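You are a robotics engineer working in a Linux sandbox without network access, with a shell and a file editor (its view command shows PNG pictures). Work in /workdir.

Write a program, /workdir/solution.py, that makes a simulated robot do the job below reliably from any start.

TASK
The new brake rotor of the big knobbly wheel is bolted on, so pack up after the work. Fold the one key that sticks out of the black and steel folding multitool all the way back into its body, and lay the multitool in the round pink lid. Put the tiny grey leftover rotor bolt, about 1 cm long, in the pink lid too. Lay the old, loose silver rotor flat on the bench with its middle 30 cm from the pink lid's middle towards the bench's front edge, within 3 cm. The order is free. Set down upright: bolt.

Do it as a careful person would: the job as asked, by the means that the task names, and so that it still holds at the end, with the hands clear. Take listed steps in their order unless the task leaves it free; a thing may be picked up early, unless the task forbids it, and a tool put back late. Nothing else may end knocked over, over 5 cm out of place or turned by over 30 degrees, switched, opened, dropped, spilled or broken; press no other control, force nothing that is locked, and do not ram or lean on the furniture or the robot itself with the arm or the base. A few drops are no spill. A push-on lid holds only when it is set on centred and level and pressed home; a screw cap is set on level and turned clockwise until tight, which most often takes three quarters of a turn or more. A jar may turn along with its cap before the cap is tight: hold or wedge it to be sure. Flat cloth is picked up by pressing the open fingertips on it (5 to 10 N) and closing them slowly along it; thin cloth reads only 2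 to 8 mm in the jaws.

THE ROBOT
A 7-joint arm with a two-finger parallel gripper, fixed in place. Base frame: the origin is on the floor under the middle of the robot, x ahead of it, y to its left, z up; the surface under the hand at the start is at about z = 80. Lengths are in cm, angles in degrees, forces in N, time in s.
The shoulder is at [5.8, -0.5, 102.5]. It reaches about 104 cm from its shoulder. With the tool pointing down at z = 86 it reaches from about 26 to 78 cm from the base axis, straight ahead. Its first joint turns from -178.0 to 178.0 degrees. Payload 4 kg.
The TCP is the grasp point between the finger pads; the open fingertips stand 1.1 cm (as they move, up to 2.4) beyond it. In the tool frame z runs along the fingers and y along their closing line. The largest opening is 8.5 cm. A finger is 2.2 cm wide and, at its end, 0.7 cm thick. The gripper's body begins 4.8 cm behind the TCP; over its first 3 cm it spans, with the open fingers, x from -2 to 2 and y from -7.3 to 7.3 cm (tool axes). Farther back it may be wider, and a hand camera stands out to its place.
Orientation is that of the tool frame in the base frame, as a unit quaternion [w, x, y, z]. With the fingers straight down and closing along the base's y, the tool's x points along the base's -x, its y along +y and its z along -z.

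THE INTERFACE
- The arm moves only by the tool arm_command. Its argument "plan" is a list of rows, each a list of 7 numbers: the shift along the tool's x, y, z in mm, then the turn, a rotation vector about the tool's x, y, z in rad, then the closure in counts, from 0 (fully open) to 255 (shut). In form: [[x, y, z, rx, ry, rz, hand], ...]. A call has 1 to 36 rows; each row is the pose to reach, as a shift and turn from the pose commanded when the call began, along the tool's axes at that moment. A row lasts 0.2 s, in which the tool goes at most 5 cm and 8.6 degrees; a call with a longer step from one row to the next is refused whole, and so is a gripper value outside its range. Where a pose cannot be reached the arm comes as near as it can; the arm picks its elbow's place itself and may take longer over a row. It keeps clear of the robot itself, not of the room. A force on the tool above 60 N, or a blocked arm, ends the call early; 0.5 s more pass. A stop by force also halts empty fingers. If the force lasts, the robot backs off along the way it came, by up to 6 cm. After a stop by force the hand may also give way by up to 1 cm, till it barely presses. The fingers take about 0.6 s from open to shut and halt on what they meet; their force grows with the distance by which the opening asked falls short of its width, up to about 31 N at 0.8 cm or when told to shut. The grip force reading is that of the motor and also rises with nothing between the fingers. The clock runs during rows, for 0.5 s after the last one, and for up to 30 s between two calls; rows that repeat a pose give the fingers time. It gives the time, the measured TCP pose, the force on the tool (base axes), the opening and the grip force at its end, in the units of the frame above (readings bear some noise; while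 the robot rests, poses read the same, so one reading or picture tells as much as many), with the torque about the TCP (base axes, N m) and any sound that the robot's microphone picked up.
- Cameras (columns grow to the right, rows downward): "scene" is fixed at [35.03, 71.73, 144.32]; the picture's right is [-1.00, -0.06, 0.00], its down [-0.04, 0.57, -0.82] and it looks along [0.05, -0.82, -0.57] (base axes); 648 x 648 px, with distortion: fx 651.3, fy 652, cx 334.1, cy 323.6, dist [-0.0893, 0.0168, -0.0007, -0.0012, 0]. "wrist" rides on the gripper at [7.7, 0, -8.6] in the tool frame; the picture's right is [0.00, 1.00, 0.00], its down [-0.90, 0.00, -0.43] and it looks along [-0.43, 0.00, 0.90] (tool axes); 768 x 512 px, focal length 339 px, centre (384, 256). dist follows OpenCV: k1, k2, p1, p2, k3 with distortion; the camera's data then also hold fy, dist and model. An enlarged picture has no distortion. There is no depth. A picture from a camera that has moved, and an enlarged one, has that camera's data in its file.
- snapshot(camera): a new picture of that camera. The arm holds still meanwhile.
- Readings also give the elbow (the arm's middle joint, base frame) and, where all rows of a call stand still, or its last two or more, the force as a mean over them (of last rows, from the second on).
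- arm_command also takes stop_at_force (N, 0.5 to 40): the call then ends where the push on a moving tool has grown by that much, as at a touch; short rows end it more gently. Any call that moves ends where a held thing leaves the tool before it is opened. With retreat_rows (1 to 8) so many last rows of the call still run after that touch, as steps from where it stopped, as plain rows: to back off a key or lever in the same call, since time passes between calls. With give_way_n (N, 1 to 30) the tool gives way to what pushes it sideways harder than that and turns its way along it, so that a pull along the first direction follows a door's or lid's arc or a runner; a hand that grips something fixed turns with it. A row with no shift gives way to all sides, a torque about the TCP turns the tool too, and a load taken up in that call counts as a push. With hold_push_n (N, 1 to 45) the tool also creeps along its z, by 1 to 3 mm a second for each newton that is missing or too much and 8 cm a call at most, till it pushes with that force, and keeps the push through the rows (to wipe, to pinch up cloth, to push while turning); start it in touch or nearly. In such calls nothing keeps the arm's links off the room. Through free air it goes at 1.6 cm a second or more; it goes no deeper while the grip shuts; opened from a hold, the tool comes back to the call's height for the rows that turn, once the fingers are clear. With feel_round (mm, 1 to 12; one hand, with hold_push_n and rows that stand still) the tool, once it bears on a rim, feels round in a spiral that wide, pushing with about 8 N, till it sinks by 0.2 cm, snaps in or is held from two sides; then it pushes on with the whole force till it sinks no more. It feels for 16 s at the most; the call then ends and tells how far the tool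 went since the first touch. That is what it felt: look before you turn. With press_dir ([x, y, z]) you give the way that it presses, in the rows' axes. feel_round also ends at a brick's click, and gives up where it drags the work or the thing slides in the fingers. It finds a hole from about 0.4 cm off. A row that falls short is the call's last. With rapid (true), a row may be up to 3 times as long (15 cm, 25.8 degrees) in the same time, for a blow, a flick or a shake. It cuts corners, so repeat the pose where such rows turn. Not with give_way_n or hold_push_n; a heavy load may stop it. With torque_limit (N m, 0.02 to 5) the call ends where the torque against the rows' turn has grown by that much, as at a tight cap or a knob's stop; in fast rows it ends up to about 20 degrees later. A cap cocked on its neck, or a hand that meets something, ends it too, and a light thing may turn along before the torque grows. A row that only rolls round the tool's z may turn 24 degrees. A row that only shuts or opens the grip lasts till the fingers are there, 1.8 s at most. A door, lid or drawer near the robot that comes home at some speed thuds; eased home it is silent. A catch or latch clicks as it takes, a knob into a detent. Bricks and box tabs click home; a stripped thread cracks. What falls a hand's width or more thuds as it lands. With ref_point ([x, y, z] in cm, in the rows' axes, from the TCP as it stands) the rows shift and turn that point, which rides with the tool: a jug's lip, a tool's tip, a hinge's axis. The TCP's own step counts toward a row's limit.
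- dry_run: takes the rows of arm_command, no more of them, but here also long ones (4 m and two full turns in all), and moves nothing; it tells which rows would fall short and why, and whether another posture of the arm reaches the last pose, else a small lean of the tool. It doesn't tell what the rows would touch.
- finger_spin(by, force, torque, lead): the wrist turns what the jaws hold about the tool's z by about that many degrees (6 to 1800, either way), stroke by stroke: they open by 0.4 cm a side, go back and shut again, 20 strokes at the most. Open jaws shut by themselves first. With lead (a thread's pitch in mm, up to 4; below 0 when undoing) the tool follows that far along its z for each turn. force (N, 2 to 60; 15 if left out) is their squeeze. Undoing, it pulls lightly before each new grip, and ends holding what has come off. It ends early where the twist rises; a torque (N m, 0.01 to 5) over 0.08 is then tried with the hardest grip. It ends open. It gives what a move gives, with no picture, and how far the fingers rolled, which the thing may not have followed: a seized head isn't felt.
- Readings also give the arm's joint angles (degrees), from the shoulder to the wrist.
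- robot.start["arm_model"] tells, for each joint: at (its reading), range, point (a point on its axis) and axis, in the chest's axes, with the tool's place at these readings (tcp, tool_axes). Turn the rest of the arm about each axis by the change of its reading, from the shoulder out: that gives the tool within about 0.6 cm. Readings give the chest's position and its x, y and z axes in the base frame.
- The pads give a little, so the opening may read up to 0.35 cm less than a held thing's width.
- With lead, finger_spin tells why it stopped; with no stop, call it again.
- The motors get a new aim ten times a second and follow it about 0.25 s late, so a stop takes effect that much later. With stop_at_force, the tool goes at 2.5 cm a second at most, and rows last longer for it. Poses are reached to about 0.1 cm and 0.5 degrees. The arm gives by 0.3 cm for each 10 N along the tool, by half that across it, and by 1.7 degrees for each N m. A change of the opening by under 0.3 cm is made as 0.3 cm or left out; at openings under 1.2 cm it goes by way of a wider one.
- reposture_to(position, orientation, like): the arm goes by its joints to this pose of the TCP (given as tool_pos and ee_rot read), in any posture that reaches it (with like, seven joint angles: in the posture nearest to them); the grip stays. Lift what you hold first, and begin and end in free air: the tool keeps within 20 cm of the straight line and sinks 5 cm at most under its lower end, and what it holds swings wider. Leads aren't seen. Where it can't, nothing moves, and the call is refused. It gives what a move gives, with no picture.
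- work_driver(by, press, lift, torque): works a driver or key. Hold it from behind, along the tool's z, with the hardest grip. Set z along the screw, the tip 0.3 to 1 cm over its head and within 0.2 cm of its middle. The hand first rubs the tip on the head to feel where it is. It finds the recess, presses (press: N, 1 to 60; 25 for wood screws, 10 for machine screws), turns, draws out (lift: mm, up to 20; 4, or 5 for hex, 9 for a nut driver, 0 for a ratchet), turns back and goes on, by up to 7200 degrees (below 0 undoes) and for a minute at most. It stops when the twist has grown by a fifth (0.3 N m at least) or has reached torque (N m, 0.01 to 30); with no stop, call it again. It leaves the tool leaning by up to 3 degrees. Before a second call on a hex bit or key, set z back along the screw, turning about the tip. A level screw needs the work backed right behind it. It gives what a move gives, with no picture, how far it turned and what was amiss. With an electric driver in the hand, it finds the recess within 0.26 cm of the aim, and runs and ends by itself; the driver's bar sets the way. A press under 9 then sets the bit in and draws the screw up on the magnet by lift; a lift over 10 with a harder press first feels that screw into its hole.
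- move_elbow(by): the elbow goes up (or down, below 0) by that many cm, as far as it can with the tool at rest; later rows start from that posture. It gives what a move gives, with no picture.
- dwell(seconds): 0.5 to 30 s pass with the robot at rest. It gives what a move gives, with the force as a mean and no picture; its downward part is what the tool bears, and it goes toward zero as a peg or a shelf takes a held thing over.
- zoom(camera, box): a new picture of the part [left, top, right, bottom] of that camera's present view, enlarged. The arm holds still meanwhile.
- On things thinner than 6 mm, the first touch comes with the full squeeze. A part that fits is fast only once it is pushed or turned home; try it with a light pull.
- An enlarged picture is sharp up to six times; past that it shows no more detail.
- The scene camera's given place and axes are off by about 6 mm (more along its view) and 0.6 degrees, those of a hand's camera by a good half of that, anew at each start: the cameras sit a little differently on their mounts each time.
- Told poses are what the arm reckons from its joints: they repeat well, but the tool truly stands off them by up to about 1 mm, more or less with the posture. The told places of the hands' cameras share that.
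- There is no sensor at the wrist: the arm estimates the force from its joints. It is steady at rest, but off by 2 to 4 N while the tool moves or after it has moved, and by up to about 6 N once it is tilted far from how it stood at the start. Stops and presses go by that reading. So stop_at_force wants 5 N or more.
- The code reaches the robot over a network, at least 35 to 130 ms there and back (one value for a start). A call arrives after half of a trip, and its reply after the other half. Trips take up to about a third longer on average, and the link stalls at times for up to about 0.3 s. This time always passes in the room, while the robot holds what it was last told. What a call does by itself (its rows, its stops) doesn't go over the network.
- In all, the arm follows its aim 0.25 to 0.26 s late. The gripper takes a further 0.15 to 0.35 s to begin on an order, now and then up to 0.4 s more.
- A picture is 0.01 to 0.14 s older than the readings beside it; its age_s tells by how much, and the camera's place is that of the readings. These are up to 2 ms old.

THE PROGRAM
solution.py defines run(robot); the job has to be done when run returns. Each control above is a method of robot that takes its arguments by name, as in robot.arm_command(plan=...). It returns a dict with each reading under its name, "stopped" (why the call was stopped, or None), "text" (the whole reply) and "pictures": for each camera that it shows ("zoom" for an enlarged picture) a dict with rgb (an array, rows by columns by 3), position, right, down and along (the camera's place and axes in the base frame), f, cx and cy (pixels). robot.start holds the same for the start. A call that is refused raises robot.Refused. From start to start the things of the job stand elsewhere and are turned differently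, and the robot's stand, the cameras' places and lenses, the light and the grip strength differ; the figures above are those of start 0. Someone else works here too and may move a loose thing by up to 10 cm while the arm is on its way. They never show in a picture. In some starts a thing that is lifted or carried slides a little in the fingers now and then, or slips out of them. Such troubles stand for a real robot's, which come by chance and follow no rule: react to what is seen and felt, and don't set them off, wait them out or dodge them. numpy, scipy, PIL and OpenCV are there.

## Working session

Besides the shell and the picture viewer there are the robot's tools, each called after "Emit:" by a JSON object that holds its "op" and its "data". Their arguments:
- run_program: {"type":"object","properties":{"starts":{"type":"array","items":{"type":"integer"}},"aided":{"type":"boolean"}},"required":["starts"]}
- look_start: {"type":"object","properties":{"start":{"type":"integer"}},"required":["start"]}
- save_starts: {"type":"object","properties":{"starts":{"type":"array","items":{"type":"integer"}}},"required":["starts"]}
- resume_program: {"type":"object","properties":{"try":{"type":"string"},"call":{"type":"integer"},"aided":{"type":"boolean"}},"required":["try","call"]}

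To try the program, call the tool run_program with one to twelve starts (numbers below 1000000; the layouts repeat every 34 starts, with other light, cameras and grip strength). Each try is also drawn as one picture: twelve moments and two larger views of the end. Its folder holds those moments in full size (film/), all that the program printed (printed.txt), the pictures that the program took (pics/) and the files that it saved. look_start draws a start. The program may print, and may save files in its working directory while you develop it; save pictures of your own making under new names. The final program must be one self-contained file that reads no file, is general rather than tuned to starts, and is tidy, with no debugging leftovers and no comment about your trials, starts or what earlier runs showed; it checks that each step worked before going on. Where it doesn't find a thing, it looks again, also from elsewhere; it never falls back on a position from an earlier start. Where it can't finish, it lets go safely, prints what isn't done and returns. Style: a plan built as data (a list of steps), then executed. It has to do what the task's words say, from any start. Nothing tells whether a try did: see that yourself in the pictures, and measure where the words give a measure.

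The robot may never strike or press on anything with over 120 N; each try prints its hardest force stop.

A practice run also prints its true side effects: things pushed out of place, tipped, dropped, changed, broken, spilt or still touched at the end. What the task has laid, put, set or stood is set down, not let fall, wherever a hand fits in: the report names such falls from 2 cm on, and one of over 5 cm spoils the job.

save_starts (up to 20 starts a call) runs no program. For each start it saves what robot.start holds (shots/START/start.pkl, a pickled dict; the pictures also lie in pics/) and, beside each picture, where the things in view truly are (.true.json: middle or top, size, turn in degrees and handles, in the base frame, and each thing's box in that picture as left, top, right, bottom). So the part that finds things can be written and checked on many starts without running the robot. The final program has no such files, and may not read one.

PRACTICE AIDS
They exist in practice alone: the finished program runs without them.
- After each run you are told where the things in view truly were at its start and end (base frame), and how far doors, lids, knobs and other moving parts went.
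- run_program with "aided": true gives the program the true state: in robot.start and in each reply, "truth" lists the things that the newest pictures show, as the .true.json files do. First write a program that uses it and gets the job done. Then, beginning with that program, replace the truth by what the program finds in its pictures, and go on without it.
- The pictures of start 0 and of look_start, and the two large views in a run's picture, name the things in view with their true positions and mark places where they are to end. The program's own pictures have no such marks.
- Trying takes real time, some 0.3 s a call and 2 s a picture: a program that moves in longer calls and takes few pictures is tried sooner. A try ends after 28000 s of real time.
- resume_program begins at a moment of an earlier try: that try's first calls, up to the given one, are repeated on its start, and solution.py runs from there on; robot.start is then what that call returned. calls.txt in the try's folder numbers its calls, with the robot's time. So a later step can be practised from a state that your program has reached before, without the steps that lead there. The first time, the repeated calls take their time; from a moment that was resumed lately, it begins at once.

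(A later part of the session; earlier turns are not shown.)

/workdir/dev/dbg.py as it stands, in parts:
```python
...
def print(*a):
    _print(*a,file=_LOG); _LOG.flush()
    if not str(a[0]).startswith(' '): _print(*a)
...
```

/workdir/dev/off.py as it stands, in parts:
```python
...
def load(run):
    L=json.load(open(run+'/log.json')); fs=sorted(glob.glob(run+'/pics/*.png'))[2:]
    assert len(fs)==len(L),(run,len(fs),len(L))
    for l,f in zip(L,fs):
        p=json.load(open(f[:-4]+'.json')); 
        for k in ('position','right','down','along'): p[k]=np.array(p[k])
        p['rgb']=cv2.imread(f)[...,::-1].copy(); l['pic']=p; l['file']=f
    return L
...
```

```bash
cd /workdir; for n in 5 6 7 8 9; do echo "--- e$n"; cat dev/e$n.py; done | cut -c1-220; for r in runs/007* runs/008* runs/009* runs/010* runs/011*; do echo == $r; cut -c1-200 $r/printed.txt | head -40; done
```

```text
--- e5
def run(robot):
    a=Arm(robot); T=truth(robot.start); sc=robot.start['pictures']['scene']
    B=('slotted brake rotor',)
    rad=66; H=rad-90
    a.go([35,50,95],frame(H))
    for name,off,w0,w1,push in (('hub',4.65,7.6,6.3,0),('hub',4.65,7.6,6.0,8),('hub',4.65,7.6,5.8,20),('rim',7.1,3.0,1.0,0),('rim',7.1,3.0,1.0,8),('rim',7.1,3.0,0.8,20)):
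        ro=np.array(truth(a.last)[B[0]]['centre']); c=ro-hv(rad)*off
        a.hand=cnt(w0); a.go([c[0],c[1],84],frame(H)); a.grip(cnt(w0))
        a.go([c[0],c[1],80+ext(w0)+0.4]); a.go([c[0],c[1],80+ext(w0)-0.5],step=0.05,stop_at_force=5); st(a,f'{name} {push} touch {ext(w0):.2f}',B)
        kw={}
        if push:
            kw=dict(hold_push_n=push); a.take(robot.arm_command(plan=[[0,0,0,0,0,0,cnt(w0)]]*5,**kw)); st(a,'  press',B)
        for w in np.linspace(w0,w1,5)[1:]:
            a.hand=cnt(w); a.take(robot.arm_command(plan=[[0,0,0,0,0,0,cnt(w)]]*2,**kw)); st(a,f'  close {w:.2f}',B)
        w=robot.snapshot(camera='wrist')['pictures']['wrist']; zoomat(robot,'wrist',w,[c[0],c[1],80],150)
        a.go(a.p+[0,0,2.5],step=0.3); st(a,'  lift',B)
        zoomat(robot,'scene',sc,ro,70)
        a.go(a.p+[0,0,-3],step=0.1,stop_at_force=5); a.grip(cnt(w0)); a.go(a.p+[0,0,3])
--- e6
def run(robot):
    a=Arm(robot); T=truth(robot.start); sc=robot.start['pictures']['scene']
    B=('slotted brake rotor',)
    lid=np.array(T['pink lid']['top']); goal=lid-30*hv(45); ro0=np.array(T[B[0]]['centre'])
    H=10
    a.go([35,50,95],frame(H))
    for name,w0,push,to in (('hub',3.7,7,goal),('hole',0,5,ro0),('hub',3.7,5,goal)):
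        robot.snapshot(camera='scene')
        a.go(a.p)
        ro=np.array(truth(a.last)[B[0]]['centre']); c=ro
        a.hand=cnt(w0); a.go([c[0],c[1],85],frame(H)); a.grip(cnt(w0))
        a.go([c[0],c[1],80+ext(w0)+0.6]); a.go([c[0],c[1],80+ext(w0)-0.5],step=0.05,stop_at_force=5); st(a,f'{name} {push} touch {ext(w0):.2f}',B)
        p0=a.p.copy(); d=to-ro; d[2]=0
        for f in (0.25,0.5,0.75,1):
            q=p0+d*f; q[2]=a.p[2]
            a.go(q,frame(H),step=1.0,hold_push_n=push); st(a,'  drag',B)
        w=robot.snapshot(camera='wrist')
        a.go(a.p+[0,0,4],step=1); st(a,'  lift',B); print(to)
--- e7
def run(robot):
    a=Arm(robot); T=truth(robot.start); sc=robot.start['pictures']['scene']
    B=('slotted brake rotor',)
    lid=np.array(T['pink lid']['top']); goal=lid-30*hv(45); ro0=np.array(T[B[0]]['centre'])
    goal=ro0+(goal-ro0)*0.5
    a.go([35,50,95],frame(10))
    for i,(H,w0,dz,step,push) in enumerate(((-66,0,0,1.0,0),(-66,0,-0.08,1.0,0),(24,0,0,1.0,0),(24,0,-0.08,1.0,0),(-66,0,0,1.0,4),(-66,1.0,0,1.0,0),(-66,0,0.05,1.0,0),(-66,0,0,0.4,0))):
        to=(goal,ro0)[i%2]
        robot.snapshot(camera='scene'); a.go(a.p)
        ro=np.array(truth(a.last)[B[0]]['centre']); c=ro
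        a.hand=cnt(w0); a.go([c[0],c[1],85],frame(H)); a.grip(cnt(w0))
        a.go([c[0],c[1],80+ext(w0)+0.4]); a.go([c[0],c[1],80+ext(w0)-0.5],step=0.05,stop_at_force=5)
        p0=a.p.copy(); d=to-ro; d[2]=0
        s=f'H{H} w{w0} dz{dz} step{step} push{push} z0={p0[2]:.2f}:'
        R=a.R.copy()
        for k,f in enumerate((0.125,0.125,0.25,0.25,0.25)):
            q=a.p+d*f+[0,0,dz*(k==0)]
            a.go(q,R,step=step,**(dict(hold_push_n=push) if push else {}))
            off=a.p-truth(a.last)[B[0]]['centre']
            s+=f" [{off@unit(d):.1f},{np.cross(unit(d),off)[2]:.1f} z{a.p[2]:.2f} Fz{a.last['wrist_force'][2]:.1f} Fh{np.array(a.last['wrist_force'])@unit(d):.1f}]"
        print(s)
        if i==0: zoomat(robot,'scene',sc,a.p-[0,0,2],54)
        a.go(a.p+[0,0,3],step=1)
--- e8
def run(robot):
    a=Arm(robot); T=truth(robot.start); sc=robot.start['pictures']['scene']
    B=('slotted brake rotor',)
    a.go([35,50,95],frame(10))
    m=hv(-90)
    def rot(): return np.array(truth(a.last)[B[0]]['centre'])
    robot.snapshot(camera='scene'); a.go(a.p)
    # edge pushes from outside
    for i,(H,L,roll,w0) in enumerate(((-90,0,0,0),(-90,-15,0,0),(-90,-30,0,0),(-90,25,0,0),(0,0,0,0),(0,0,15,0),(0,0,-15,0),(0,0,30,0),(0,25,0,0))):
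        R=frame(H,L)@Rot.from_rotvec([np.radians(roll),0,0]).as_matrix()
        ro=rot(); tip=ro-m*9.8; tip[2]=80
        p=tip-R[:,2]*2.4
        a.hand=cnt(w0); a.go(p+[0,0,3],R); a.grip(cnt(w0))
        a.go(p+[0,0,0.9]); a.go(p+[0,0,-0.5],step=0.05,stop_at_force=5)
        p0=a.p.copy(); s=f'H{H} L{L} roll{roll} z0={p0[2]-p[2]:.2f}:'
        if i in (0,4): zoomat(robot,'scene',sc,a.p-[0,0,2],54)
        R=a.R.copy()
        for k in range(4):
            a.go(a.p+m*1.0,R,step=0.4)
            s+=f" [{(a.p-p0)@m:.1f} r{(rot()-ro)@m:.1f} z{a.p[2]-p0[2]:.2f} Fz{a.last['wrist_force'][2]:.1f} Fh{np.array(a.last['wrist_force'])@m:.1f}]"
        print(s)
        a.go(a.p+[0,0,3],step=1)
    m=hv(100)
    for i,(H,L,push,w0) in enumerate(((0,0,10,0),(0,0,20,0),(0,20,10,0),(0,0,10,1.0),(-80,20,10,0))):
        R=frame(H,L)
        ro=rot(); tip=ro+m*7.1; tip[2]=80.2
        p=tip-R[:,2]*2.4
        a.hand=cnt(w0); a.go(p+[0,0,3],R); a.grip(cnt(w0))
        a.go(p+[0,0,0.9]); a.go(p+[0,0,-0.5],step=0.05,stop_at_force=5)
        a.go(a.p+[0,0,-push*0.03],step=0.1)
        p0=a.p.copy(); s=f'H{H} L{L} push{push} z0={p0[2]-p[2]:.2f}:'
        R=a.R.copy()
        for k in range(3):
            a.go(a.p+m*1.0,R,step=0.4)
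            s+=f" [{(a.p-p0)@m:.1f} r{(rot()-ro)@m:.1f} z{a.p[2]-p0[2]:.2f} Fz{a.last['wrist_force'][2]:.1f} Fh{np.array(a.last['wrist_force'])@m:.1f}]"
        print(s)
        a.go(a.p+[0,0,3],step=1)
--- e9
def run(robot):
    a=Arm(robot); T=truth(robot.start); sc=robot.start['pictures']['scene']
    B=('slotted brake rotor',)
    lid=np.array(T['pink lid']['top']); goal=lid-30*hv(45); ro0=np.array(T[B[0]]['centre'])
    goal=ro0+(goal-ro0)*0.6
    a.go([35,50,95],frame(10))
    def rot():
        return np.array(truth(a.last)[B[0]]['centre'])
    def tcp(corner,R,w):
        s=1 if R[2,0]<0 else -1
        return corner-R[:,2]*ext(w)-R[:,0]*1.1*s
    robot.snapshot(camera='scene'); a.go(a.p)
    for i,(H,L,w1) in enumerate(((50,20,5.5),(50,12,5.5),(50,30,5.5),(50,20,5.95))):
        to=(goal,ro0)[i%2]; R=frame(H,L); ro=rot(); c=ro+R[:,1]*4.8; c[2]=80; w0=7.4
        p=tcp(c,R,w0); a.hand=cnt(w0); a.go(p+[0,0,3],R); a.grip(cnt(w0)); a.go(p+[0,0,0.4],step=1)
        a.go(p+[0,0,-0.5],step=0.05,stop_at_force=6); st(a,f'L{L} touch {a.p[2]-p[2]:.2f}',B)
        a.go(a.p+[0,0,0.2]); 
        a.grip(cnt(6.6)); st(a,'  pre',B); a.grip(cnt(w1)); st(a,'  grip',B)
        w=robot.snapshot(camera='wrist')
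        a.go(a.p+[0,0,1.5],step=0.3); st(a,'  lift',B)
        zoomat(robot,'scene',sc,ro,60)
        d=to-ro; d[2]=0
        a.go(a.p+d,step=2); st(a,'  carry',B)
        a.go(a.p+[0,0,-2],step=0.1,stop_at_force=6); st(a,'  down',B)
        a.grip(cnt(w0)); a.go(a.p+[0,0,3]); st(a,'  up',B)
    for i,(H,L,push) in enumerate(((50,20,0),(50,20,5),(-60,-20,0),(-60,-20,5))):
        to=(goal,ro0)[i%2]; R=frame(H,L); ro=rot(); c=ro+hv(H)*(-0.5 if L>0 else 0.5); c[2]=80; w0=0
        p=tcp(c,R,w0); a.hand=cnt(w0); a.go(p+[0,0,3],R); a.grip(cnt(w0)); a.go(p+[0,0,0.4],step=1)
        a.go(p+[0,0,-0.5],step=0.05,stop_at_force=6)
        p0=a.p.copy(); d=to-ro; d[2]=0
        s=f'H{H} L{L} push{push} z0={p0[2]-p[2]:.2f}:'; R=a.R.copy(); o0=a.p-rot()
        for k,f in enumerate((0.125,0.125,0.25,0.25,0.25)):
            a.go(a.p+d*f,R,step=1.0,**(dict(hold_push_n=push,press_dir=list(R.T@-UP)) if push else {}))
            off=a.p-rot()-o0
            s+=f" [{off@unit(d):.1f},{np.cross(unit(d),off)[2]:.1f} z{a.p[2]-p0[2]:.2f} Fz{a.last['wrist_force'][2]:.1f}]"
        print(s); a.go(a.p+[0,0,3],step=1)
== runs/007_start31
hub 0 touch 1.43 p [29.94, 55.87, 81.42] F [0.2, 1.6, 0.9] op 7.63 gf 0.5 stopped in row 14: the force on the tool | ([31.8, 60.1, 80.1], -45.0, 0) 
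  close 7.27 p [29.9, 55.85, 81.5] F [0.7, 2.0, 1.9] op 7.34 gf 0.5  | ([31.8, 60.1, 80.1], -45.0, 0) 
  close 6.95 p [29.9, 55.87, 81.64] F [0.1, 0.5, 3.9] op 6.98 gf 0.1  | ([31.8, 60.1, 80.1], -45.0, 0) 
  close 6.62 p [29.9, 55.81, 81.9] F [0.1, 0.2, 8.8] op 6.37 gf 3.6  | ([31.8, 60.1, 80.1], -45.0, 0) 
  close 6.30 p [29.89, 55.86, 82.04] F [0.2, -2.0, 10.4] op 5.98 gf 4.2  | ([31.8, 60.1, 80.1], -45.0, 0) 
  lift p [29.95, 55.79, 82.09] F [1.0, 1.2, -1.2] op 7.16 gf 0.4 stopped in row 4: the held thing left th | ([31.8, 60.1, 80.1], -45.0, 0) 
hub 8 touch 1.43 p [29.92, 55.84, 81.45] F [-3.2, -0.1, 0.1] op 7.6 gf 0.1 stopped in row 16: the force on the tool | ([31.8, 60.1, 80.1], -45.0, 0) 
  press p [29.92, 55.89, 81.4] F [-3.1, -1.7, 8.3] op 7.7 gf 3.5  | ([31.8, 60.1, 80.1], -45.0, 0) 
  close 7.20 p [29.89, 55.86, 81.59] F [-2.6, -0.3, 1.7] op 7.13 gf 0.4 stopped in row 2: the held thing left th | ([31.8, 60.1, 80.1], -45.0, 0) 
  close 6.80 p [29.94, 55.95, 81.77] F [-2.4, -1.6, 9.8] op 6.52 gf 3.4  | ([31.9, 60.2, 80.1], -45.0, 0) 
  close 6.40 p [29.94, 55.95, 81.91] F [-0.8, 1.6, 2.8] op 6.48 gf 0.3 stopped in row 2: the held thing left th | ([31.8, 60.1, 80.1], -45.0, 0) 
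  close 6.00 p [29.94, 55.97, 81.95] F [0.1, -0.3, 7.8] op 6.16 gf 1.9  | ([31.8, 60.1, 80.1], -45.0, 0) 
  lift p [29.93, 55.93, 82.0] F [1.0, 0.8, 0.8] op 6.05 gf 0.1 stopped in row 2: the held thing left th | ([31.8, 60.0, 80.1], -46.0, 0) 
hub 20 touch 1.43 p [29.93, 55.78, 81.45] F [0.2, -1.6, 1.4] op 7.63 gf 0.2 stopped in row 15: the force on the tool | ([31.8, 60.0, 80.1], -46.0, 0) 
  press p [29.97, 55.92, 81.46] F [-1.8, -1.9, 17.8] op 7.49 gf 8.5  | ([31.8, 60.0, 80.1], -46.0, 0) 
  close 7.15 p [29.97, 55.89, 81.6] F [-2.1, -4.2, 25.4] op 7.09 gf 15.1  | ([31.8, 60.0, 80.1], -46.0, 0) 
  close 6.70 p [30.0, 55.98, 81.23] F [-0.8, 0.1, 19.2] op 8.03 gf 8.9  | ([31.9, 60.1, 80.1], -46.0, 0) 
  close 6.25 p [29.98, 56.03, 82.0] F [-1.9, -2.0, 21.0] op 6.08 gf 7.1  | ([32.0, 60.3, 80.1], -46.0, 0) 
  close 5.80 p [30.0, 56.0, 82.12] F [-0.5, -0.8, 20.7] op 5.65 gf 7.6  | ([32.0, 60.3, 80.1], -46.0, 0) 
  lift p [29.87, 55.78, 82.6] F [-0.5, -1.0, -0.3] op 5.8 gf 0.2 stopped in row 8: the held thing left th | ([32.0, 60.3, 80.1], -46.0, 0) 
rim 0 touch 2.32 p [29.15, 53.81, 82.36] F [0.4, 0.2, 0.4] op 2.99 gf 0.1 stopped in row 15: the force on the tool | ([32.0, 60.3, 80.1], -46.0, 0) 
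  close 2.50 p [29.15, 53.83, 82.39] F [0.1, 0.8, 1.1] op 2.52 gf 0.1  | ([32.0, 60.3, 80.1], -46.0, 0) 
  close 2.00 p [29.16, 53.83, 82.41] F [-0.5, 0.0, 3.0] op 1.91 gf 0.2  | ([32.0, 60.3, 80.1], -46.0, 0) 
  close 1.50 p [29.21, 53.96, 82.57] F [-0.2, -1.0, 5.5] op 1.51 gf 0.2  | ([32.0, 60.3, 80.1], -46.0, 0) 
  close 1.00 p [29.2, 53.95, 82.59] F [-0.3, 0.2, 5.8] op 0.97 gf 0.0  | ([32.0, 60.3, 80.1], -46.0, 0) 
  lift p [29.17, 53.85, 84.88] F [1.5, 0.1, 0.3] op 1.01 gf 0.0  | ([32.0, 60.3, 80.1], -46.0, 0) 
rim 8 touch 2.32 p [29.1, 53.79, 82.36] F [0.0, -0.2, 2.5] op 2.99 gf 0.0 stopped in row 13: the force on the tool | ([32.0, 60.3, 80.1], -46.0, 0) 
  press p [29.11, 53.8, 82.36] F [-0.6, -2.1, 8.3] op 2.99 gf 0.6  | ([32.0, 60.3, 80.1], -46.0, 0) 
  close 2.50 p [29.13, 53.87, 82.4] F [0.3, -1.3, 8.4] op 2.41 gf 0.1  | ([32.0, 60.3, 80.1], -46.0, 0) 
  close 2.00 p [29.1, 53.88, 82.42] F [0.1, -1.3, 7.7] op 1.87 gf 0.9  | ([32.0, 60.3, 80.1], -46.0, 0) 
  close 1.50 p [29.11, 53.91, 82.59] F [1.2, 0.0, 8.5] op 1.22 gf 1.3  | ([32.0, 60.3, 80.1], -46.0, 0) 
  close 1.00 p [29.18, 54.03, 82.61] F [-0.1, 1.6, 7.6] op 1.01 gf 0.0  | ([32.0, 60.3, 80.1], -46.0, 0) 
  lift p [29.15, 53.83, 84.5] F [0.7, 0.7, -0.2] op 1.01 gf 0.0  | ([32.0, 60.2, 80.1], -46.0, 0) 
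rim 20 touch 2.32 p [29.1, 53.64, 82.35] F [-0.5, -0.4, 0.5] op 2.99 gf 0.1 stopped in row 16: the force on the tool | ([32.0, 60.2, 80.1], -46.0, 0) 
  press p [29.22, 54.0, 82.21] F [-0.9, -1.2, 20.5] op 4.07 gf 8.5  | ([32.0, 60.3, 80.1], -46.0, 0) 
  close 2.45 p [29.13, 53.84, 82.43] F [2.1, 2.2, -0.4] op 2.3 gf 0.1 stopped in row 2: the held thing left th | ([31.9, 60.2, 80.1], -46.0, 0) 
  close 1.90 p [29.23, 54.1, 82.58] F [1.9, 2.2, 2.3] op 1.87 gf 0.0 stopped in row 2: the held thing left th | ([32.1, 60.5, 80.1], -46.0, 0) 
  close 1.35 p [29.32, 54.3, 82.56] F [-0.1, -3.2, 20.3] op 1.48 gf 0.9  | ([32.2, 60.9, 80.1], -46.0, 0) 
  close 0.80 p [29.28, 54.26, 82.57] F [-0.2, -2.9, 18.3] op 0.0 gf 3.3  | ([32.3, 61.1, 80.1], -46.0, 0) 
  lift p [29.23, 54.06, 82.91] F [0.0, -0.1, 0.6] op 0.14 gf 0.1 stopped in row 6: the held thing left th | ([32.2, 60.9, 80.1], -46.0, 0) 
== runs/008_start16
hub 7 touch 2.25 p [31.81, 60.11, 82.38] F [1.6, -0.5, 2.0] op 3.71 gf 0.0 stopped in row 18: the force on the tool | ([31.8, 60.1, 80.1], -45.0, 0) 
  drag p [36.96, 48.48, 82.32] F [1.5, 0.8, 8.1] op 3.78 gf 0.9  | ([35.1, 54.3, 80.1], -44.0, 0) 
  drag p [42.19, 36.7, 82.36] F [1.8, 2.2, 7.8] op 3.81 gf 2.1  | ([40.2, 43.0, 80.1], -44.0, 0) 
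  drag p [47.4, 25.06, 82.36] F [1.4, 0.9, 7.6] op 3.81 gf 2.4  | ([45.4, 31.4, 80.1], -44.0, 0) 
  drag p [52.62, 13.24, 82.36] F [2.2, 1.6, 5.3] op 3.81 gf 1.7  | ([50.5, 19.8, 80.1], -44.0, 0) 
  lift p [52.62, 13.15, 86.16] F [2.0, -0.7, -0.7] op 3.71 gf 0.1  | ([50.5, 19.8, 80.1], -44.0, 0) 
[52.58679656 13.28679656 80.2       ]
hole 5 touch 2.38 p [50.47, 19.85, 82.31] F [0.2, -0.5, 1.6] op 0.0 gf 17.6 stopped in row 15: the force on the tool | ([50.5, 19.8, 80.1], -44.0, 0) 
  drag p [45.95, 29.86, 82.5] F [3.8, -5.0, 6.7] op 0.0 gf 17.1  | ([46.4, 28.8, 80.1], -44.0, 0) 
  drag p [41.07, 40.05, 82.49] F [1.2, -4.8, 4.4] op 0.0 gf 14.1  | ([41.6, 38.7, 80.1], -44.0, 0) 
  drag p [36.36, 50.1, 82.49] F [2.2, -2.1, 4.7] op 0.0 gf 14.1  | ([37.4, 47.6, 80.1], -44.0, 0) 
  drag p [31.84, 60.12, 82.45] F [2.3, -4.5, 6.0] op 0.0 gf 14.1  | ([33.3, 56.7, 80.1], -44.0, 0) 
  lift p [31.81, 60.17, 86.34] F [2.2, -1.2, 0.2] op 0.0 gf 18.0  | ([33.3, 56.7, 80.1], -44.0, 0) 
[31.8 60.1 80.1]
hub 5 touch 2.25 p [33.29, 56.68, 82.37] F [3.2, -1.9, 2.5] op 3.68 gf 0.0 stopped in row 15: the force on the tool | ([33.3, 56.7, 80.1], -44.0, 0) 
  drag p [38.18, 45.85, 82.39] F [2.8, -0.7, 5.8] op 3.68 gf 0.4  | ([36.6, 50.0, 80.1], -43.0, 0) 
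  drag p [42.9, 34.98, 82.41] F [-0.2, 1.8, 5.2] op 3.71 gf 0.2  | ([40.9, 40.3, 80.1], -44.0, 0) 
  drag p [47.77, 24.08, 82.38] F [1.7, 0.2, 4.0] op 3.78 gf 1.2  | ([45.7, 29.7, 80.1], -43.0, 0) 
  drag p [52.56, 13.23, 82.37] F [1.9, 0.9, 3.5] op 3.78 gf 1.0  | ([49.8, 21.0, 80.1], -45.0, 0) 
  lift p [52.51, 13.26, 86.24] F [3.3, -0.9, -0.6] op 3.68 gf 0.0  | ([49.8, 21.0, 80.1], -45.0, 0) 
[52.58679656 13.28679656 80.2       ]
== runs/009_start16
H-66 w0 dz0 step1.0 push0 z0=82.30: [1.1,-0.2 z82.49 Fz3.7 Fh-0.5] [3.3,-0.2 z82.49 Fz3.3 Fh-0.2] [3.7,-0.4 z82.49 Fz5.8 Fh0.5] [4.2,-0.3 z82.48 Fz5.8 Fh-0.6] [5.3,-0.4 z82.49 Fz6.8 Fh0.2]
H-66 w0 dz-0.08 step1.0 push0 z0=82.32: [0.6,-0.1 z82.38 Fz3.8 Fh-3.8] [1.1,-0.1 z82.48 Fz7.8 Fh-4.5] [3.4,0.1 z82.48 Fz5.0 Fh-5.7] [3.5,-0.0 z82.48 Fz5.5 Fh-4.4] [4.3,0.0 z82.49 Fz7.0 Fh-3.4]
H24 w0 dz0 step1.0 push0 z0=82.30: [2.1,0.0 z82.48 Fz4.7 Fh-2.9] [3.5,-0.1 z82.49 Fz3.6 Fh0.2] [4.1,-0.1 z82.48 Fz3.1 Fh0.7] [4.4,-0.1 z82.49 Fz4.4 Fh-0.9] [4.9,-0.3 z82.49 Fz3.7 Fh-0.1]
H24 w0 dz-0.08 step1.0 push0 z0=82.34: [0.8,-0.1 z82.43 Fz3.1 Fh-2.7] [2.1,-0.1 z82.50 Fz6.2 Fh-5.1] [2.2,-0.1 z82.48 Fz6.5 Fh-5.8] [3.1,-0.0 z82.47 Fz5.2 Fh-4.5] [4.0,-0.1 z82.49 Fz5.9 Fh-3.8]
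H-66 w0 dz0 step1.0 push4 z0=82.30: [1.8,-0.1 z82.47 Fz6.3 Fh-1.3] [2.2,-0.1 z82.48 Fz6.0 Fh-0.9] [3.0,-0.1 z82.47 Fz3.5 Fh-1.8] [3.7,-0.2 z82.49 Fz2.4 Fh-2.2] [3.8,-0.2 z82.48 Fz2.9 Fh-0.6]
H-66 w1.0 dz0 step1.0 push0 z0=82.36: [2.1,0.0 z82.54 Fz3.4 Fh-3.0] [2.6,-0.0 z82.54 Fz6.2 Fh-2.5] [3.0,0.0 z82.51 Fz7.0 Fh-3.5] [3.4,-0.0 z82.52 Fz3.3 Fh-4.5] [5.0,0.1 z82.51 Fz4.6 Fh-3.4]
H-66 w0 dz0.05 step1.0 push0 z0=82.30: [1.7,-0.1 z82.49 Fz2.7 Fh-0.7] [2.1,-0.1 z82.48 Fz4.7 Fh-0.2] [4.3,-0.1 z82.50 Fz3.0 Fh-1.3] [5.1,-0.1 z82.49 Fz3.9 Fh-0.1] [5.7,-0.2 z82.48 Fz3.5 Fh-1.9]
H-66 w0 dz0 step0.4 push0 z0=82.31: [1.5,-0.0 z82.50 Fz5.3 Fh-4.5] [2.5,-0.0 z82.48 Fz8.0 Fh-3.0] [4.6,0.1 z82.49 Fz5.4 Fh-5.1] [7.0,0.2 z82.48 Fz4.2 Fh-3.3] [10.7,0.2 z82.31 Fz0.7 Fh-1.5]
== runs/010_start16
H-90 L0 roll0 z0=1.29: [1.0 r0.0 z0.00 Fz0.1 Fh-1.3] [2.1 r0.0 z0.01 Fz0.4 Fh0.2] [3.0 r0.0 z-0.02 Fz0.3 Fh0.5] [3.9 r0.0 z0.04 Fz0.3 Fh0.0]
H-90 L-15 roll0 z0=0.18: [1.0 r0.2 z0.02 Fz0.8 Fh-1.4] [2.0 r1.2 z0.07 Fz1.1 Fh0.9] [3.1 r2.3 z0.00 Fz0.5 Fh-1.0] [4.0 r3.3 z0.01 Fz0.9 Fh0.4]
H-90 L-30 roll0 z0=0.45: [0.9 r0.2 z0.04 Fz1.3 Fh-2.5] [2.0 r1.2 z0.03 Fz2.8 Fh-0.8] [2.9 r2.2 z0.03 Fz0.9 Fh0.3] [3.9 r3.2 z-0.01 Fz1.8 Fh-0.7]
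H-90 L25 roll0 z0=0.24: [0.9 r0.0 z0.01 Fz1.3 Fh0.9] [1.9 r0.0 z0.02 Fz2.0 Fh-0.8] [2.8 r0.2 z0.08 Fz3.0 Fh-1.2] [3.8 r0.8 z0.14 Fz3.5 Fh0.2]
H0 L0 roll0 z0=-0.09: [0.9 r0.0 z0.00 Fz-1.8 Fh-1.0] [1.9 r0.3 z0.16 Fz3.4 Fh-1.1] [2.9 r0.8 z0.17 Fz5.6 Fh-0.6] [3.9 r1.4 z0.18 Fz9.2 Fh-1.3]
H0 L0 roll15 z0=0.02: [1.0 r0.0 z-0.03 Fz1.0 Fh1.7] [1.9 r0.1 z0.06 Fz0.2 Fh0.7] [2.9 r0.6 z0.14 Fz1.9 Fh-1.5] [3.9 r1.2 z0.16 Fz3.8 Fh0.7]
H0 L0 roll-15 z0=0.01: [1.0 r0.0 z0.01 Fz1.9 Fh1.1] [1.9 r0.2 z0.18 Fz2.6 Fh-2.5] [2.9 r0.8 z0.17 Fz3.9 Fh-1.3] [3.9 r1.5 z0.18 Fz4.0 Fh-3.1]
H0 L0 roll30 z0=0.96: [1.1 r0.0 z0.03 Fz0.4 Fh0.7] [2.1 r0.0 z0.09 Fz0.2 Fh2.0] [3.1 r0.0 z0.03 Fz-0.3 Fh1.0] [4.1 r0.0 z0.01 Fz-2.2 Fh2.2]
H0 L25 roll0 z0=0.42: [1.0 r0.0 z-0.03 Fz0.2 Fh-0.5] [2.0 r0.7 z-0.02 Fz1.9 Fh-1.6] [3.0 r1.7 z0.00 Fz-0.3 Fh-0.5] [4.1 r2.7 z0.02 Fz-0.1 Fh1.1]
H0 L0 push10 z0=-0.12: [1.0 r0.6 z0.00 Fz7.9 Fh-3.6] [2.0 r1.3 z-0.01 Fz5.5 Fh-4.4] [2.9 r2.1 z0.00 Fz6.5 Fh-3.7]
H0 L0 push20 z0=-0.14: [0.8 r0.7 z0.02 Fz10.7 Fh-4.2] [1.9 r1.6 z0.02 Fz9.2 Fh-5.1] [2.9 r2.5 z0.02 Fz9.0 Fh-2.8]
H0 L20 push10 z0=0.27: [1.0 r0.8 z-0.01 Fz5.6 Fh-2.0] [2.0 r1.5 z-0.01 Fz4.3 Fh-3.8] [2.9 r2.3 z-0.01 Fz7.3 Fh-3.1]
H0 L0 push10 z0=-0.09: [0.8 r0.3 z0.01 Fz7.1 Fh-4.6] [2.0 r1.0 z0.00 Fz7.0 Fh-2.3] [2.9 r1.6 z0.00 Fz7.0 Fh-3.1]
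H-80 L20 push10 z0=0.06: [0.4 r0.0 z-0.01 Fz6.4 Fh-3.8] [0.6 r0.0 z-0.04 Fz4.4 Fh-4.3] [0.7 r0.0 z-0.02 Fz4.3 Fh-4.6]
== runs/011_start16
L20 touch -0.09 p [28.46, 63.6, 81.69] F [-1.5, -0.5, 6.2] op 7.49 gf 1.1  | ([31.8, 60.1, 80.1], -45.0, 0) 
  pre p [28.46, 63.68, 81.89] F [0.8, 0.4, 6.6] op 6.66 gf 1.7  | ([31.8, 60.1, 80.1], -45.0, 0) 
  grip p [28.39, 63.72, 82.03] F [-1.4, -1.5, 8.7] op 6.27 gf 22.7  | ([31.7, 60.2, 80.1], -45.0, 0) 
  lift p [28.41, 63.56, 82.32] F [0.8, 0.9, 1.4] op 5.31 gf 1.6 stopped in row 4: the held thing left th | ([32.2, 59.9, 80.1], -45.0, 0) 
  carry p [40.86, 35.49, 82.41] F [-1.4, -1.8, 1.0] op 5.57 gf 0.0  | ([32.8, 58.7, 80.1], -42.0, 0) 
  down p [40.9, 35.48, 82.21] F [-0.2, -1.5, 0.8] op 5.57 gf 0.2 stopped in row 6: the force on the tool  | ([32.8, 58.7, 80.1], -42.0, 0) 
  up p [40.92, 35.5, 85.23] F [-0.2, -0.5, 1.2] op 7.49 gf 0.1  | ([32.8, 58.7, 80.1], -42.0, 0) 
L12 touch -0.12 p [29.64, 62.34, 81.57] F [0.5, -0.7, 3.1] op 7.49 gf 0.8 stopped in row 17: the force on the tool | ([32.8, 58.7, 80.1], -42.0, 0) 
  pre p [29.65, 62.35, 81.82] F [2.5, -1.1, 2.7] op 6.69 gf 0.7  | ([32.8, 58.7, 80.1], -42.0, 0) 
  grip p [29.63, 62.32, 81.93] F [0.8, 0.0, 4.7] op 6.34 gf 23.4  | ([32.8, 58.6, 80.1], -42.0, 0) 
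  lift p [29.72, 62.28, 83.28] F [-0.7, -0.3, -1.5] op 6.34 gf 23.1  | ([32.9, 58.6, 81.4], -42.0, 0) 
  carry p [28.72, 63.7, 83.15] F [1.1, -1.2, -1.2] op 6.34 gf 23.3  | ([31.9, 60.0, 81.3], -42.0, 0) 
  down p [28.7, 63.79, 81.92] F [-0.6, -0.8, 0.6] op 6.34 gf 23.7 stopped in row 18: the force on the tool | ([31.9, 60.1, 80.1], -42.0, 0) 
  up p [28.7, 63.71, 84.98] F [0.5, -0.1, 1.1] op 7.39 gf 0.1  | ([31.9, 60.0, 80.1], -42.0, 0) 
L30 touch -0.11 p [28.36, 63.34, 81.73] F [-1.7, -2.9, 6.7] op 7.49 gf 1.3  | ([31.9, 60.0, 80.1], -42.0, 0) 
  pre p [28.31, 63.37, 81.95] F [-2.4, -1.1, 5.7] op 6.69 gf 0.5  | ([31.8, 60.1, 80.1], -42.0, 0) 
  grip p [28.33, 63.34, 82.05] F [-1.2, -2.5, 8.0] op 6.34 gf 22.3  | ([31.9, 60.0, 80.1], -42.0, 0) 
  lift p [28.41, 63.29, 83.05] F [-1.5, 0.1, -0.9] op 6.34 gf 23.0  | ([32.0, 60.0, 81.1], -42.0, 0) 
  carry p [40.67, 35.27, 83.24] F [-1.1, -0.7, -0.3] op 6.34 gf 22.7  | ([44.2, 31.9, 81.3], -43.0, 0) 
  down p [40.68, 35.24, 82.12] F [0.1, 0.3, 2.3] op 6.34 gf 23.0 stopped in row 13: the force on the tool | ([44.3, 31.9, 80.1], -42.0, 0) 
  up p [40.68, 35.28, 85.08] F [-2.1, 0.6, 1.0] op 7.42 gf 0.0  | ([44.3, 31.9, 80.1], -42.0, 0) 
L20 touch -0.06 p [41.0, 35.35, 81.72] F [0.2, -1.8, 2.5] op 7.42 gf 0.3 stopped in row 14: the force on the tool | ([44.3, 31.9, 80.1], -42.0, 0) 
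  pre p [40.98, 35.37, 81.96] F [0.1, -1.4, 0.8] op 6.66 gf 0.6  | ([44.3, 31.9, 80.1], -42.0, 0) 
  grip p [40.98, 35.43, 82.05] F [-1.2, -0.8, 1.8] op 6.34 gf 17.7  | ([44.4, 31.9, 80.1], -42.0, 0) 
  lift p [41.05, 35.38, 83.47] F [-0.9, 1.1, -1.4] op 6.34 gf 17.3  | ([44.4, 31.8, 81.5], -42.0, 0) 
  carry p [28.6, 63.6, 83.27] F [2.1, -1.3, -0.6] op 6.34 gf 18.1  | ([32.0, 60.1, 81.4], -42.0, 0) 
  down p [28.57, 63.64, 82.01] F [1.4, -0.6, 1.8] op 6.34 gf 17.5 stopped in row 19: the force on the tool | ([32.0, 60.1, 80.1], -42.0, 0) 
  up p [28.59, 63.57, 85.01] F [-1.8, 1.0, -0.5] op 7.42 gf 0.1  | ([31.9, 60.1, 80.1], -42.0, 0) 
H50 L20 push0 z0=-0.07: [1.5,-0.0 z0.17 Fz4.1] [2.5,-0.0 z0.19 Fz1.3] [4.8,-0.0 z0.17 Fz5.4] [5.3,0.0 z0.13 Fz3.8] [5.6,0.0 z0.13 Fz5.5]
H50 L20 push5 z0=-0.04: [1.6,-0.4 z-0.02 Fz5.7] [1.7,-0.4 z-0.02 Fz5.4] [2.4,-0.3 z0.18 Fz3.8] [2.6,-0.4 z0.14 Fz5.3] [2.7,-0.4 z0.14 Fz5.5]
H-60 L-20 push0 z0=-0.07: [1.7,-0.1 z0.18 Fz5.6] [2.0,-0.2 z0.18 Fz0.5] [2.7,-0.2 z0.19 Fz4.1] [3.0,-0.2 z0.17 Fz5.9] [3.3,-0.3 z0.21 Fz3.9]
H-60 L-20 push5 z0=-0.05: [1.9,-0.2 z0.02 Fz4.7] [2.2,-0.2 z0.11 Fz6.7] [3.3,-0.1 z0.17 Fz1.9] [3.5,-0.2 z0.14 Fz4.7] [3.7,-0.2 z0.14 Fz6.9]
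```

View /workdir/runs/015_start8/pics/042_wrist.png

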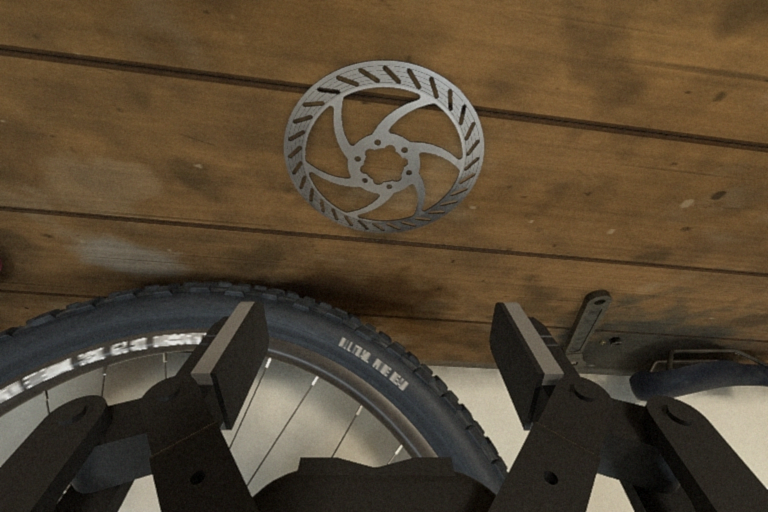

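```bash
cd /workdir; python3 - <<'E'
import json,glob,numpy as np
f=sorted(glob.glob('shots/0/pics/*.true.json'))
for x in f:
    d=json.load(open(x)); print(x); 
    for t in (d if isinstance(d,list) else d.get('things',d)): print('  ',t)
for s in range(34):
    T={}
    for x in glob.glob(f'shots/{s}/pics/*.true.json'):
        d=json.load(open(x))
        for t in (d if isinstance(d,list) else d['things']): T[t['name']]=t
    print(s,{k[:12]:(v.get('centre') or v.get('top') or [0,0])[:2] for k,v in T.items() if k not in('star key','spare bolt','folding multitool')})
E
```

```text
shots/0/pics/000_scene.true.json
   {'name': 'star key', 'centre': [38.6, 1.9, 81.4], 'moves': 'turns', 'axis': [-0.64, 0.77, 0.0], 'pivot': [37.6, 1.1, 80.7], 'now': 152.0, 'shut_open': [0.0, 180.0], 'box': [316, 402, 346, 411]}
   {'name': 'folding multitool', 'centre': [35.7, -1.5, 80.7], 'size': [7.6, 3.9, 1.4], 'yaw': 39.0, 'tilt': 0, 'foot_top_z': [80.0, 81.4], 'box': [327, 377, 384, 415]}
   {'name': 'pink lid', 'top': [76.6, -32.8, 80.2], 'size': [12.0, 12.0], 'yaw': -90.0}
   {'name': 'slotted brake rotor', 'centre': [65.0, 15.0, 80.1], 'size': [16.0, 16.0, 0.2], 'yaw': -90.0, 'tilt': 0, 'foot_top_z': [80.0, 80.2], 'box': [67, 427, 191, 520]}
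   {'name': 'front bench boards', 'top': [45.0, 0.0, 80.0], 'size': [124.0, 28.0], 'yaw': -90.0}
   {'name': 'three millimetre key', 'centre': [38.0, -1.3, 80.7], 'moves': 'turns', 'axis': [-0.64, 0.77, 0.0], 'pivot': [39.0, -0.6, 80.7], 'now': -0.0, 'shut_open': [0.0, 180.0], 'box': [330, 384, 361, 402]}
   {'name': 'cross-head key', 'centre': [37.2, -0.6, 80.7], 'moves': 'turns', 'axis': [-0.64, 0.77, 0.0], 'pivot': [38.3, 0.3, 80.7], 'now': -0.0, 'shut_open': [0.0, 180.0], 'box': [334, 389, 364, 404]}
   {'name': 'five millimetre key', 'centre': [34.6, -2.1, 80.7], 'moves': 'turns', 'axis': [0.64, -0.77, 0.0], 'pivot': [33.1, -3.3, 80.7], 'now': -0.0, 'shut_open': [0.0, 180.0], 'box': [345, 384, 377, 403]}
   {'name': 'four millimetre key', 'centre': [35.0, -3.1, 80.7], 'moves': 'turns', 'axis': [0.64, -0.77, 0.0], 'pivot': [33.8, -4.1, 80.7], 'now': -0.0, 'shut_open': [0.0, 180.0], 'box': [341, 380, 372, 398]}
   {'name': 'mountain bike wheel', 'centre': [91.3, -0.1, 116.5], 'size': [74.6, 74.6, 9.4], 'yaw': -88.0, 'tilt': 75, 'foot_top_z': [79.2, 153.7], 'box': [-8, 11, 90, 449]}
shots/0/pics/000_wrist.true.json
   {'name': 'star key', 'centre': [38.6, 1.9, 81.4], 'moves': 'turns', 'axis': [-0.64, 0.77, 0.0], 'pivot': [37.6, 1.1, 80.7], 'now': 152.0, 'shut_open': [0.0, 180.0], 'box': [279, 0, 311, 38]}
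   {'name': 'folding multitool', 'centre': [35.7, -1.5, 80.7], 'size': [7.6, 3.9, 1.4], 'yaw': 39.0, 'tilt': 0, 'foot_top_z': [80.0, 81.4], 'box': [229, 0, 258, 21]}
   {'name': 'pink lid', 'top': [76.6, -32.8, 80.2], 'size': [12.0, 12.0], 'yaw': -90.0}
   {'name': 'slotted brake rotor', 'centre': [65.0, 15.0, 80.1], 'size': [16.0, 16.0, 0.2], 'yaw': -90.0, 'tilt': 0, 'foot_top_z': [80.0, 80.2], 'box': [368, 248, 527, 380]}
   {'name': 'front bench boards', 'top': [45.0, 0.0, 80.0], 'size': [124.0, 28.0], 'yaw': -90.0}
   {'name': 'three millimetre key', 'centre': [38.0, -1.3, 80.7], 'moves': 'turns', 'axis': [-0.64, 0.77, 0.0], 'pivot': [39.0, -0.6, 80.7], 'now': -0.0, 'shut_open': [0.0, 180.0], 'box': [237, 0, 255, 15]}
   {'name': 'cross-head key', 'centre': [37.2, -0.6, 80.7], 'moves': 'turns', 'axis': [-0.64, 0.77, 0.0], 'pivot': [38.3, 0.3, 80.7], 'now': -0.0, 'shut_open': [0.0, 180.0]}
   {'name': 'five millimetre key', 'centre': [34.6, -2.1, 80.7], 'moves': 'turns', 'axis': [0.64, -0.77, 0.0], 'pivot': [33.1, -3.3, 80.7], 'now': -0.0, 'shut_open': [0.0, 180.0]}
   {'name': 'four millimetre key', 'centre': [35.0, -3.1, 80.7], 'moves': 'turns', 'axis': [0.64, -0.77, 0.0], 'pivot': [33.8, -4.1, 80.7], 'now': -0.0, 'shut_open': [0.0, 180.0]}
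   {'name': 'mountain bike wheel', 'centre': [91.3, -0.1, 116.5], 'size': [74.6, 74.6, 9.4], 'yaw': -88.0, 'tilt': 75, 'foot_top_z': [79.2, 153.7], 'box': [231, 435, 518, 512]}
0 {'pink lid': [76.6, -32.8], 'slotted brak': [65.0, 15.0], 'front bench ': [45.0, 0.0], 'three millim': [38.0, -1.3], 'cross-head k': [37.2, -0.6], 'five millime': [34.6, -2.1], 'four millime': [35.0, -3.1], 'mountain bik': [91.3, -0.1]}
1 {'pink lid': [73.8, 34.5], 'slotted brak': [31.8, 60.1], 'front bench ': [28.3, 35.4], 'cross-head k': [64.5, 19.3], 'three millim': [65.2, 20.1], 'five millime': [66.0, 16.6], 'thinnest hex': [65.7, 15.2], 'four millime': [67.0, 17.1], 'pink tub lid': [73.8, 34.5], 'cable adjust': [79.2, 43.8], 'combination ': [86.1, 28.6], 'pliers handl': [87.1, 27.1]}
2 {'pink lid': [77.3, 38.1], 'slotted brak': [35.3, 63.7], 'front bench ': [31.8, 38.9], 'three millim': [37.3, 42.1], 'cross-head k': [38.3, 42.6], 'four millime': [36.7, 45.6], 'five millime': [37.8, 45.6], 'thinnest hex': [38.5, 46.8]}
3 {'pink lid': [77.3, 38.1], 'slotted brak': [35.3, 63.7], 'front bench ': [31.8, 38.9], 'thinnest hex': [40.5, 40.7], 'five millime': [41.1, 42.0], 'four millime': [42.2, 42.2], 'cross-head k': [40.3, 44.9], 'three millim': [41.2, 45.5]}
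4 {'pink lid': [77.3, 38.1], 'slotted brak': [35.8, 63.0], 'front bench ': [31.8, 38.9], 'three millim': [47.4, 27.4], 'cross-head k': [48.1, 28.3], 'four millime': [45.4, 30.3], 'five millime': [46.4, 30.8], 'thinnest hex': [46.6, 32.2]}
5 {'pink lid': [73.8, 34.5], 'slotted brak': [31.8, 60.1], 'front bench ': [28.3, 35.4], 'thinnest hex': [43.2, 18.4], 'five millime': [43.6, 17.0], 'four millime': [42.9, 16.1]}
6 {'pink lid': [73.8, 34.5], 'slotted brak': [31.8, 60.1], 'front bench ': [28.3, 35.4], 'three millim': [25.8, 32.7], 'cross-head k': [25.9, 33.8], 'five millime': [23.2, 35.1], 'four millime': [22.6, 34.1], 'thinnest hex': [22.6, 36.4], 'pink tub lid': [73.8, 34.5], 'cable adjust': [79.2, 43.8], 'combination ': [86.1, 28.6]}
7 {'pink lid': [71.6, -27.8], 'slotted brak': [60.0, 20.0], 'front bench ': [40.0, 5.0], 'thinnest hex': [54.6, -15.2], 'four millime': [52.6, -16.0], 'five millime': [53.7, -16.2], 'cross-head k': [53.4, -19.3], 'three millim': [52.3, -19.5], 'rotor bolt': [84.1, 5.9], 'wavy brake r': [83.4, 4.8], 'mountain bik': [86.3, 4.9]}
8 {'pink lid': [71.6, -27.8], 'slotted brak': [58.4, 21.0], 'front bench ': [40.0, 5.0], 'cross-head k': [47.1, -22.0], 'five millime': [49.6, -20.2], 'four millime': [49.0, -19.2], 'thinnest hex': [51.0, -20.3]}
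9 {'pink lid': [77.3, 38.1], 'slotted brak': [35.3, 63.7], 'front bench ': [31.8, 38.9], 'four millime': [47.9, 23.2], 'five millime': [48.3, 22.1], 'thinnest hex': [49.7, 21.8], 'cross-head k': [45.6, 20.7], 'three millim': [44.8, 21.5], 'pink tub lid': [77.3, 38.1]}
10 {'pink lid': [73.8, 34.5], 'slotted brak': [30.2, 61.0], 'front bench ': [28.3, 35.4], 'cross-head k': [41.9, 42.6], 'three millim': [42.4, 43.6], 'thinnest hex': [44.2, 39.0], 'five millime': [44.1, 40.4], 'four millime': [44.9, 41.1], 'rotor bolt': [60.8, 64.6], 'wavy brake r': [59.1, 66.0]}
11 {'pink lid': [73.8, 34.5], 'slotted brak': [32.6, 59.2], 'front bench ': [28.3, 35.4], 'three millim': [38.2, 30.5], 'four millime': [34.8, 29.5], 'cross-head k': [37.6, 31.4], 'five millime': [34.6, 30.6]}
12 {'pink lid': [80.9, 34.5], 'slotted brak': [38.9, 60.1], 'front bench ': [35.4, 35.4], 'thinnest hex': [55.9, 19.6], 'four millime': [54.8, 17.6], 'five millime': [55.8, 18.2]}
13 {'pink lid': [77.3, 31.0], 'slotted brak': [35.3, 56.6], 'front bench ': [31.8, 31.8], 'thinnest hex': [49.9, 25.6], 'five millime': [50.5, 24.4], 'four millime': [49.9, 23.4], 'cross-head k': [53.2, 23.1], 'three millim': [53.1, 22.0]}
14 {'pink lid': [73.8, 34.5], 'slotted brak': [31.8, 60.1], 'front bench ': [28.3, 35.4]}
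15 {'pink lid': [71.6, -27.8], 'slotted brak': [60.0, 20.0], 'front bench ': [40.0, 5.0], 'rotor bolt': [84.1, 3.7], 'wavy brake r': [83.4, 4.8]}
16 {'pink lid': [73.8, 34.5], 'slotted brak': [31.8, 60.1], 'front bench ': [28.3, 35.4], 'thinnest hex': [35.1, 27.7], 'five millime': [33.7, 27.5], 'four millime': [32.9, 28.4], 'cross-head k': [31.5, 25.4], 'three millim': [30.5, 25.8]}
17 {'pink lid': [73.8, 34.5], 'slotted brak': [31.8, 60.1], 'front bench ': [28.3, 35.4]}
18 {'pink lid': [73.8, 41.6], 'slotted brak': [31.8, 67.2], 'cross-head k': [46.1, 16.4], 'three millim': [46.9, 17.1], 'five millime': [47.4, 13.6], 'thinnest hex': [47.0, 12.3], 'four millime': [48.4, 14.0]}
19 {'pink lid': [77.3, 38.1], 'slotted brak': [35.3, 63.7], 'front bench ': [31.8, 38.9], 'cross-head k': [54.9, 13.3], 'three millim': [54.7, 14.4], 'five millime': [58.0, 13.0], 'thinnest hex': [59.0, 12.0], 'four millime': [58.2, 14.1]}
20 {'pink lid': [70.3, 38.0], 'slotted brak': [26.0, 63.3], 'front bench ': [24.7, 38.9], 'thinnest hex': [35.9, 37.6], 'five millime': [36.9, 38.5], 'four millime': [38.0, 38.3], 'cross-head k': [37.3, 41.6], 'three millim': [38.4, 41.8]}
21 {'pink lid': [71.6, -27.8], 'slotted brak': [59.4, 20.4], 'front bench ': [40.0, 5.0], 'rotor bolt': [84.1, 5.9], 'wavy brake r': [83.4, 4.8], 'thinnest hex': [36.2, -27.3], 'five millime': [35.3, -28.4], 'four millime': [34.2, -28.3], 'mountain bik': [86.3, 4.9]}
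22 {'pink lid': [70.3, 38.1], 'slotted brak': [28.3, 63.7], 'front bench ': [24.7, 38.9], 'cross-head k': [27.1, 21.7], 'three millim': [28.1, 21.5], 'five millime': [25.5, 19.1], 'thinnest hex': [24.2, 18.6], 'four millime': [26.5, 18.4]}
23 {'pink lid': [71.6, -22.8], 'slotted brak': [60.0, 25.0], 'front bench ': [40.0, 10.0], 'three millim': [35.0, -24.1], 'cross-head k': [35.7, -23.3], 'four millime': [33.2, -21.2], 'five millime': [34.2, -20.7], 'thinnest hex': [34.4, -19.3], 'pink rag': [59.6, -51.9], 'pink tub lid': [71.6, -22.8]}
24 {'pink lid': [70.3, 38.1], 'slotted brak': [28.3, 63.7], 'front bench ': [24.7, 38.9], 'thinnest hex': [26.4, 25.6], 'five millime': [27.6, 24.8], 'four millime': [27.6, 23.7], 'cross-head k': [30.6, 25.1], 'three millim': [31.1, 24.1]}
25 {'pink lid': [73.8, 34.5], 'slotted brak': [31.8, 60.1], 'front bench ': [28.3, 35.4], 'thinnest hex': [34.6, 25.7], 'four millime': [33.8, 23.6], 'five millime': [34.7, 24.3], 'cross-head k': [36.7, 22.1], 'three millim': [36.2, 21.1]}
26 {'pink lid': [77.3, 38.1], 'slotted brak': [36.5, 63.2], 'front bench ': [31.8, 38.9], 'thinnest hex': [49.5, 26.7], 'five millime': [48.6, 27.9], 'cross-head k': [45.6, 28.5], 'four millime': [48.9, 28.9], 'three millim': [45.5, 29.6]}
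27 {'pink lid': [80.9, 34.5], 'slotted brak': [38.9, 60.1], 'front bench ': [35.3, 35.4], 'cross-head k': [58.5, 10.8], 'three millim': [59.3, 11.5], 'five millime': [59.6, 7.9], 'thinnest hex': [59.2, 6.6], 'four millime': [60.7, 8.3]}
28 {'pink lid': [71.6, -32.8], 'slotted brak': [60.3, 15.8], 'front bench ': [40.0, 0.0], 'three millim': [42.4, -5.9], 'four millime': [45.9, -6.0], 'cross-head k': [42.7, -7.0], 'five millime': [45.8, -7.1], 'thinnest hex': [46.8, -8.1], 'rotor bolt': [83.0, 1.0]}
29 {'pink lid': [77.4, 31.0], 'slotted brak': [35.4, 56.6], 'front bench ': [31.8, 31.8], 'cross-head k': [30.9, 16.5], 'three millim': [30.0, 15.9], 'five millime': [30.0, 19.4], 'thinnest hex': [30.6, 20.7], 'four millime': [28.9, 19.2]}
30 {'pink lid': [73.8, 34.5], 'slotted brak': [31.8, 60.1], 'front bench ': [28.3, 35.4], 'three millim': [43.9, 16.3], 'cross-head k': [44.4, 15.3], 'four millime': [47.4, 16.7], 'five millime': [47.5, 15.6], 'thinnest hex': [48.6, 14.8], 'rotor bolt': [60.8, 64.6], 'wavy brake r': [59.1, 66.0]}
31 {'pink lid': [73.8, 34.5], 'slotted brak': [31.8, 60.1], 'front bench ': [28.3, 35.4], 'five millime': [29.3, 20.8], 'cross-head k': [28.0, 18.0], 'four millime': [28.3, 21.4], 'three millim': [26.9, 18.1], 'pink tub lid': [73.8, 34.5], 'pink rag': [85.9, 5.5]}
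32 {'pink lid': [73.8, 34.5], 'slotted brak': [31.8, 60.1], 'front bench ': [28.3, 35.4], 'pink rag': [85.9, 5.4], 'three millim': [32.2, 21.6], 'cross-head k': [31.8, 22.6], 'four millime': [28.7, 21.4], 'five millime': [28.7, 22.5]}
33 {'pink lid': [73.8, 34.5], 'slotted brak': [30.3, 60.6], 'front bench ': [28.3, 35.4], 'three millim': [32.5, 19.9], 'cross-head k': [32.6, 21.0], 'five millime': [29.9, 22.3], 'four millime': [29.3, 21.4], 'thinnest hex': [29.4, 23.6], 'pink rag': [85.9, 5.5], 'pink tub lid': [73.8, 34.5], 'combination ': [86.1, 28.6], 'pliers handl': [87.1, 27.1]}
```

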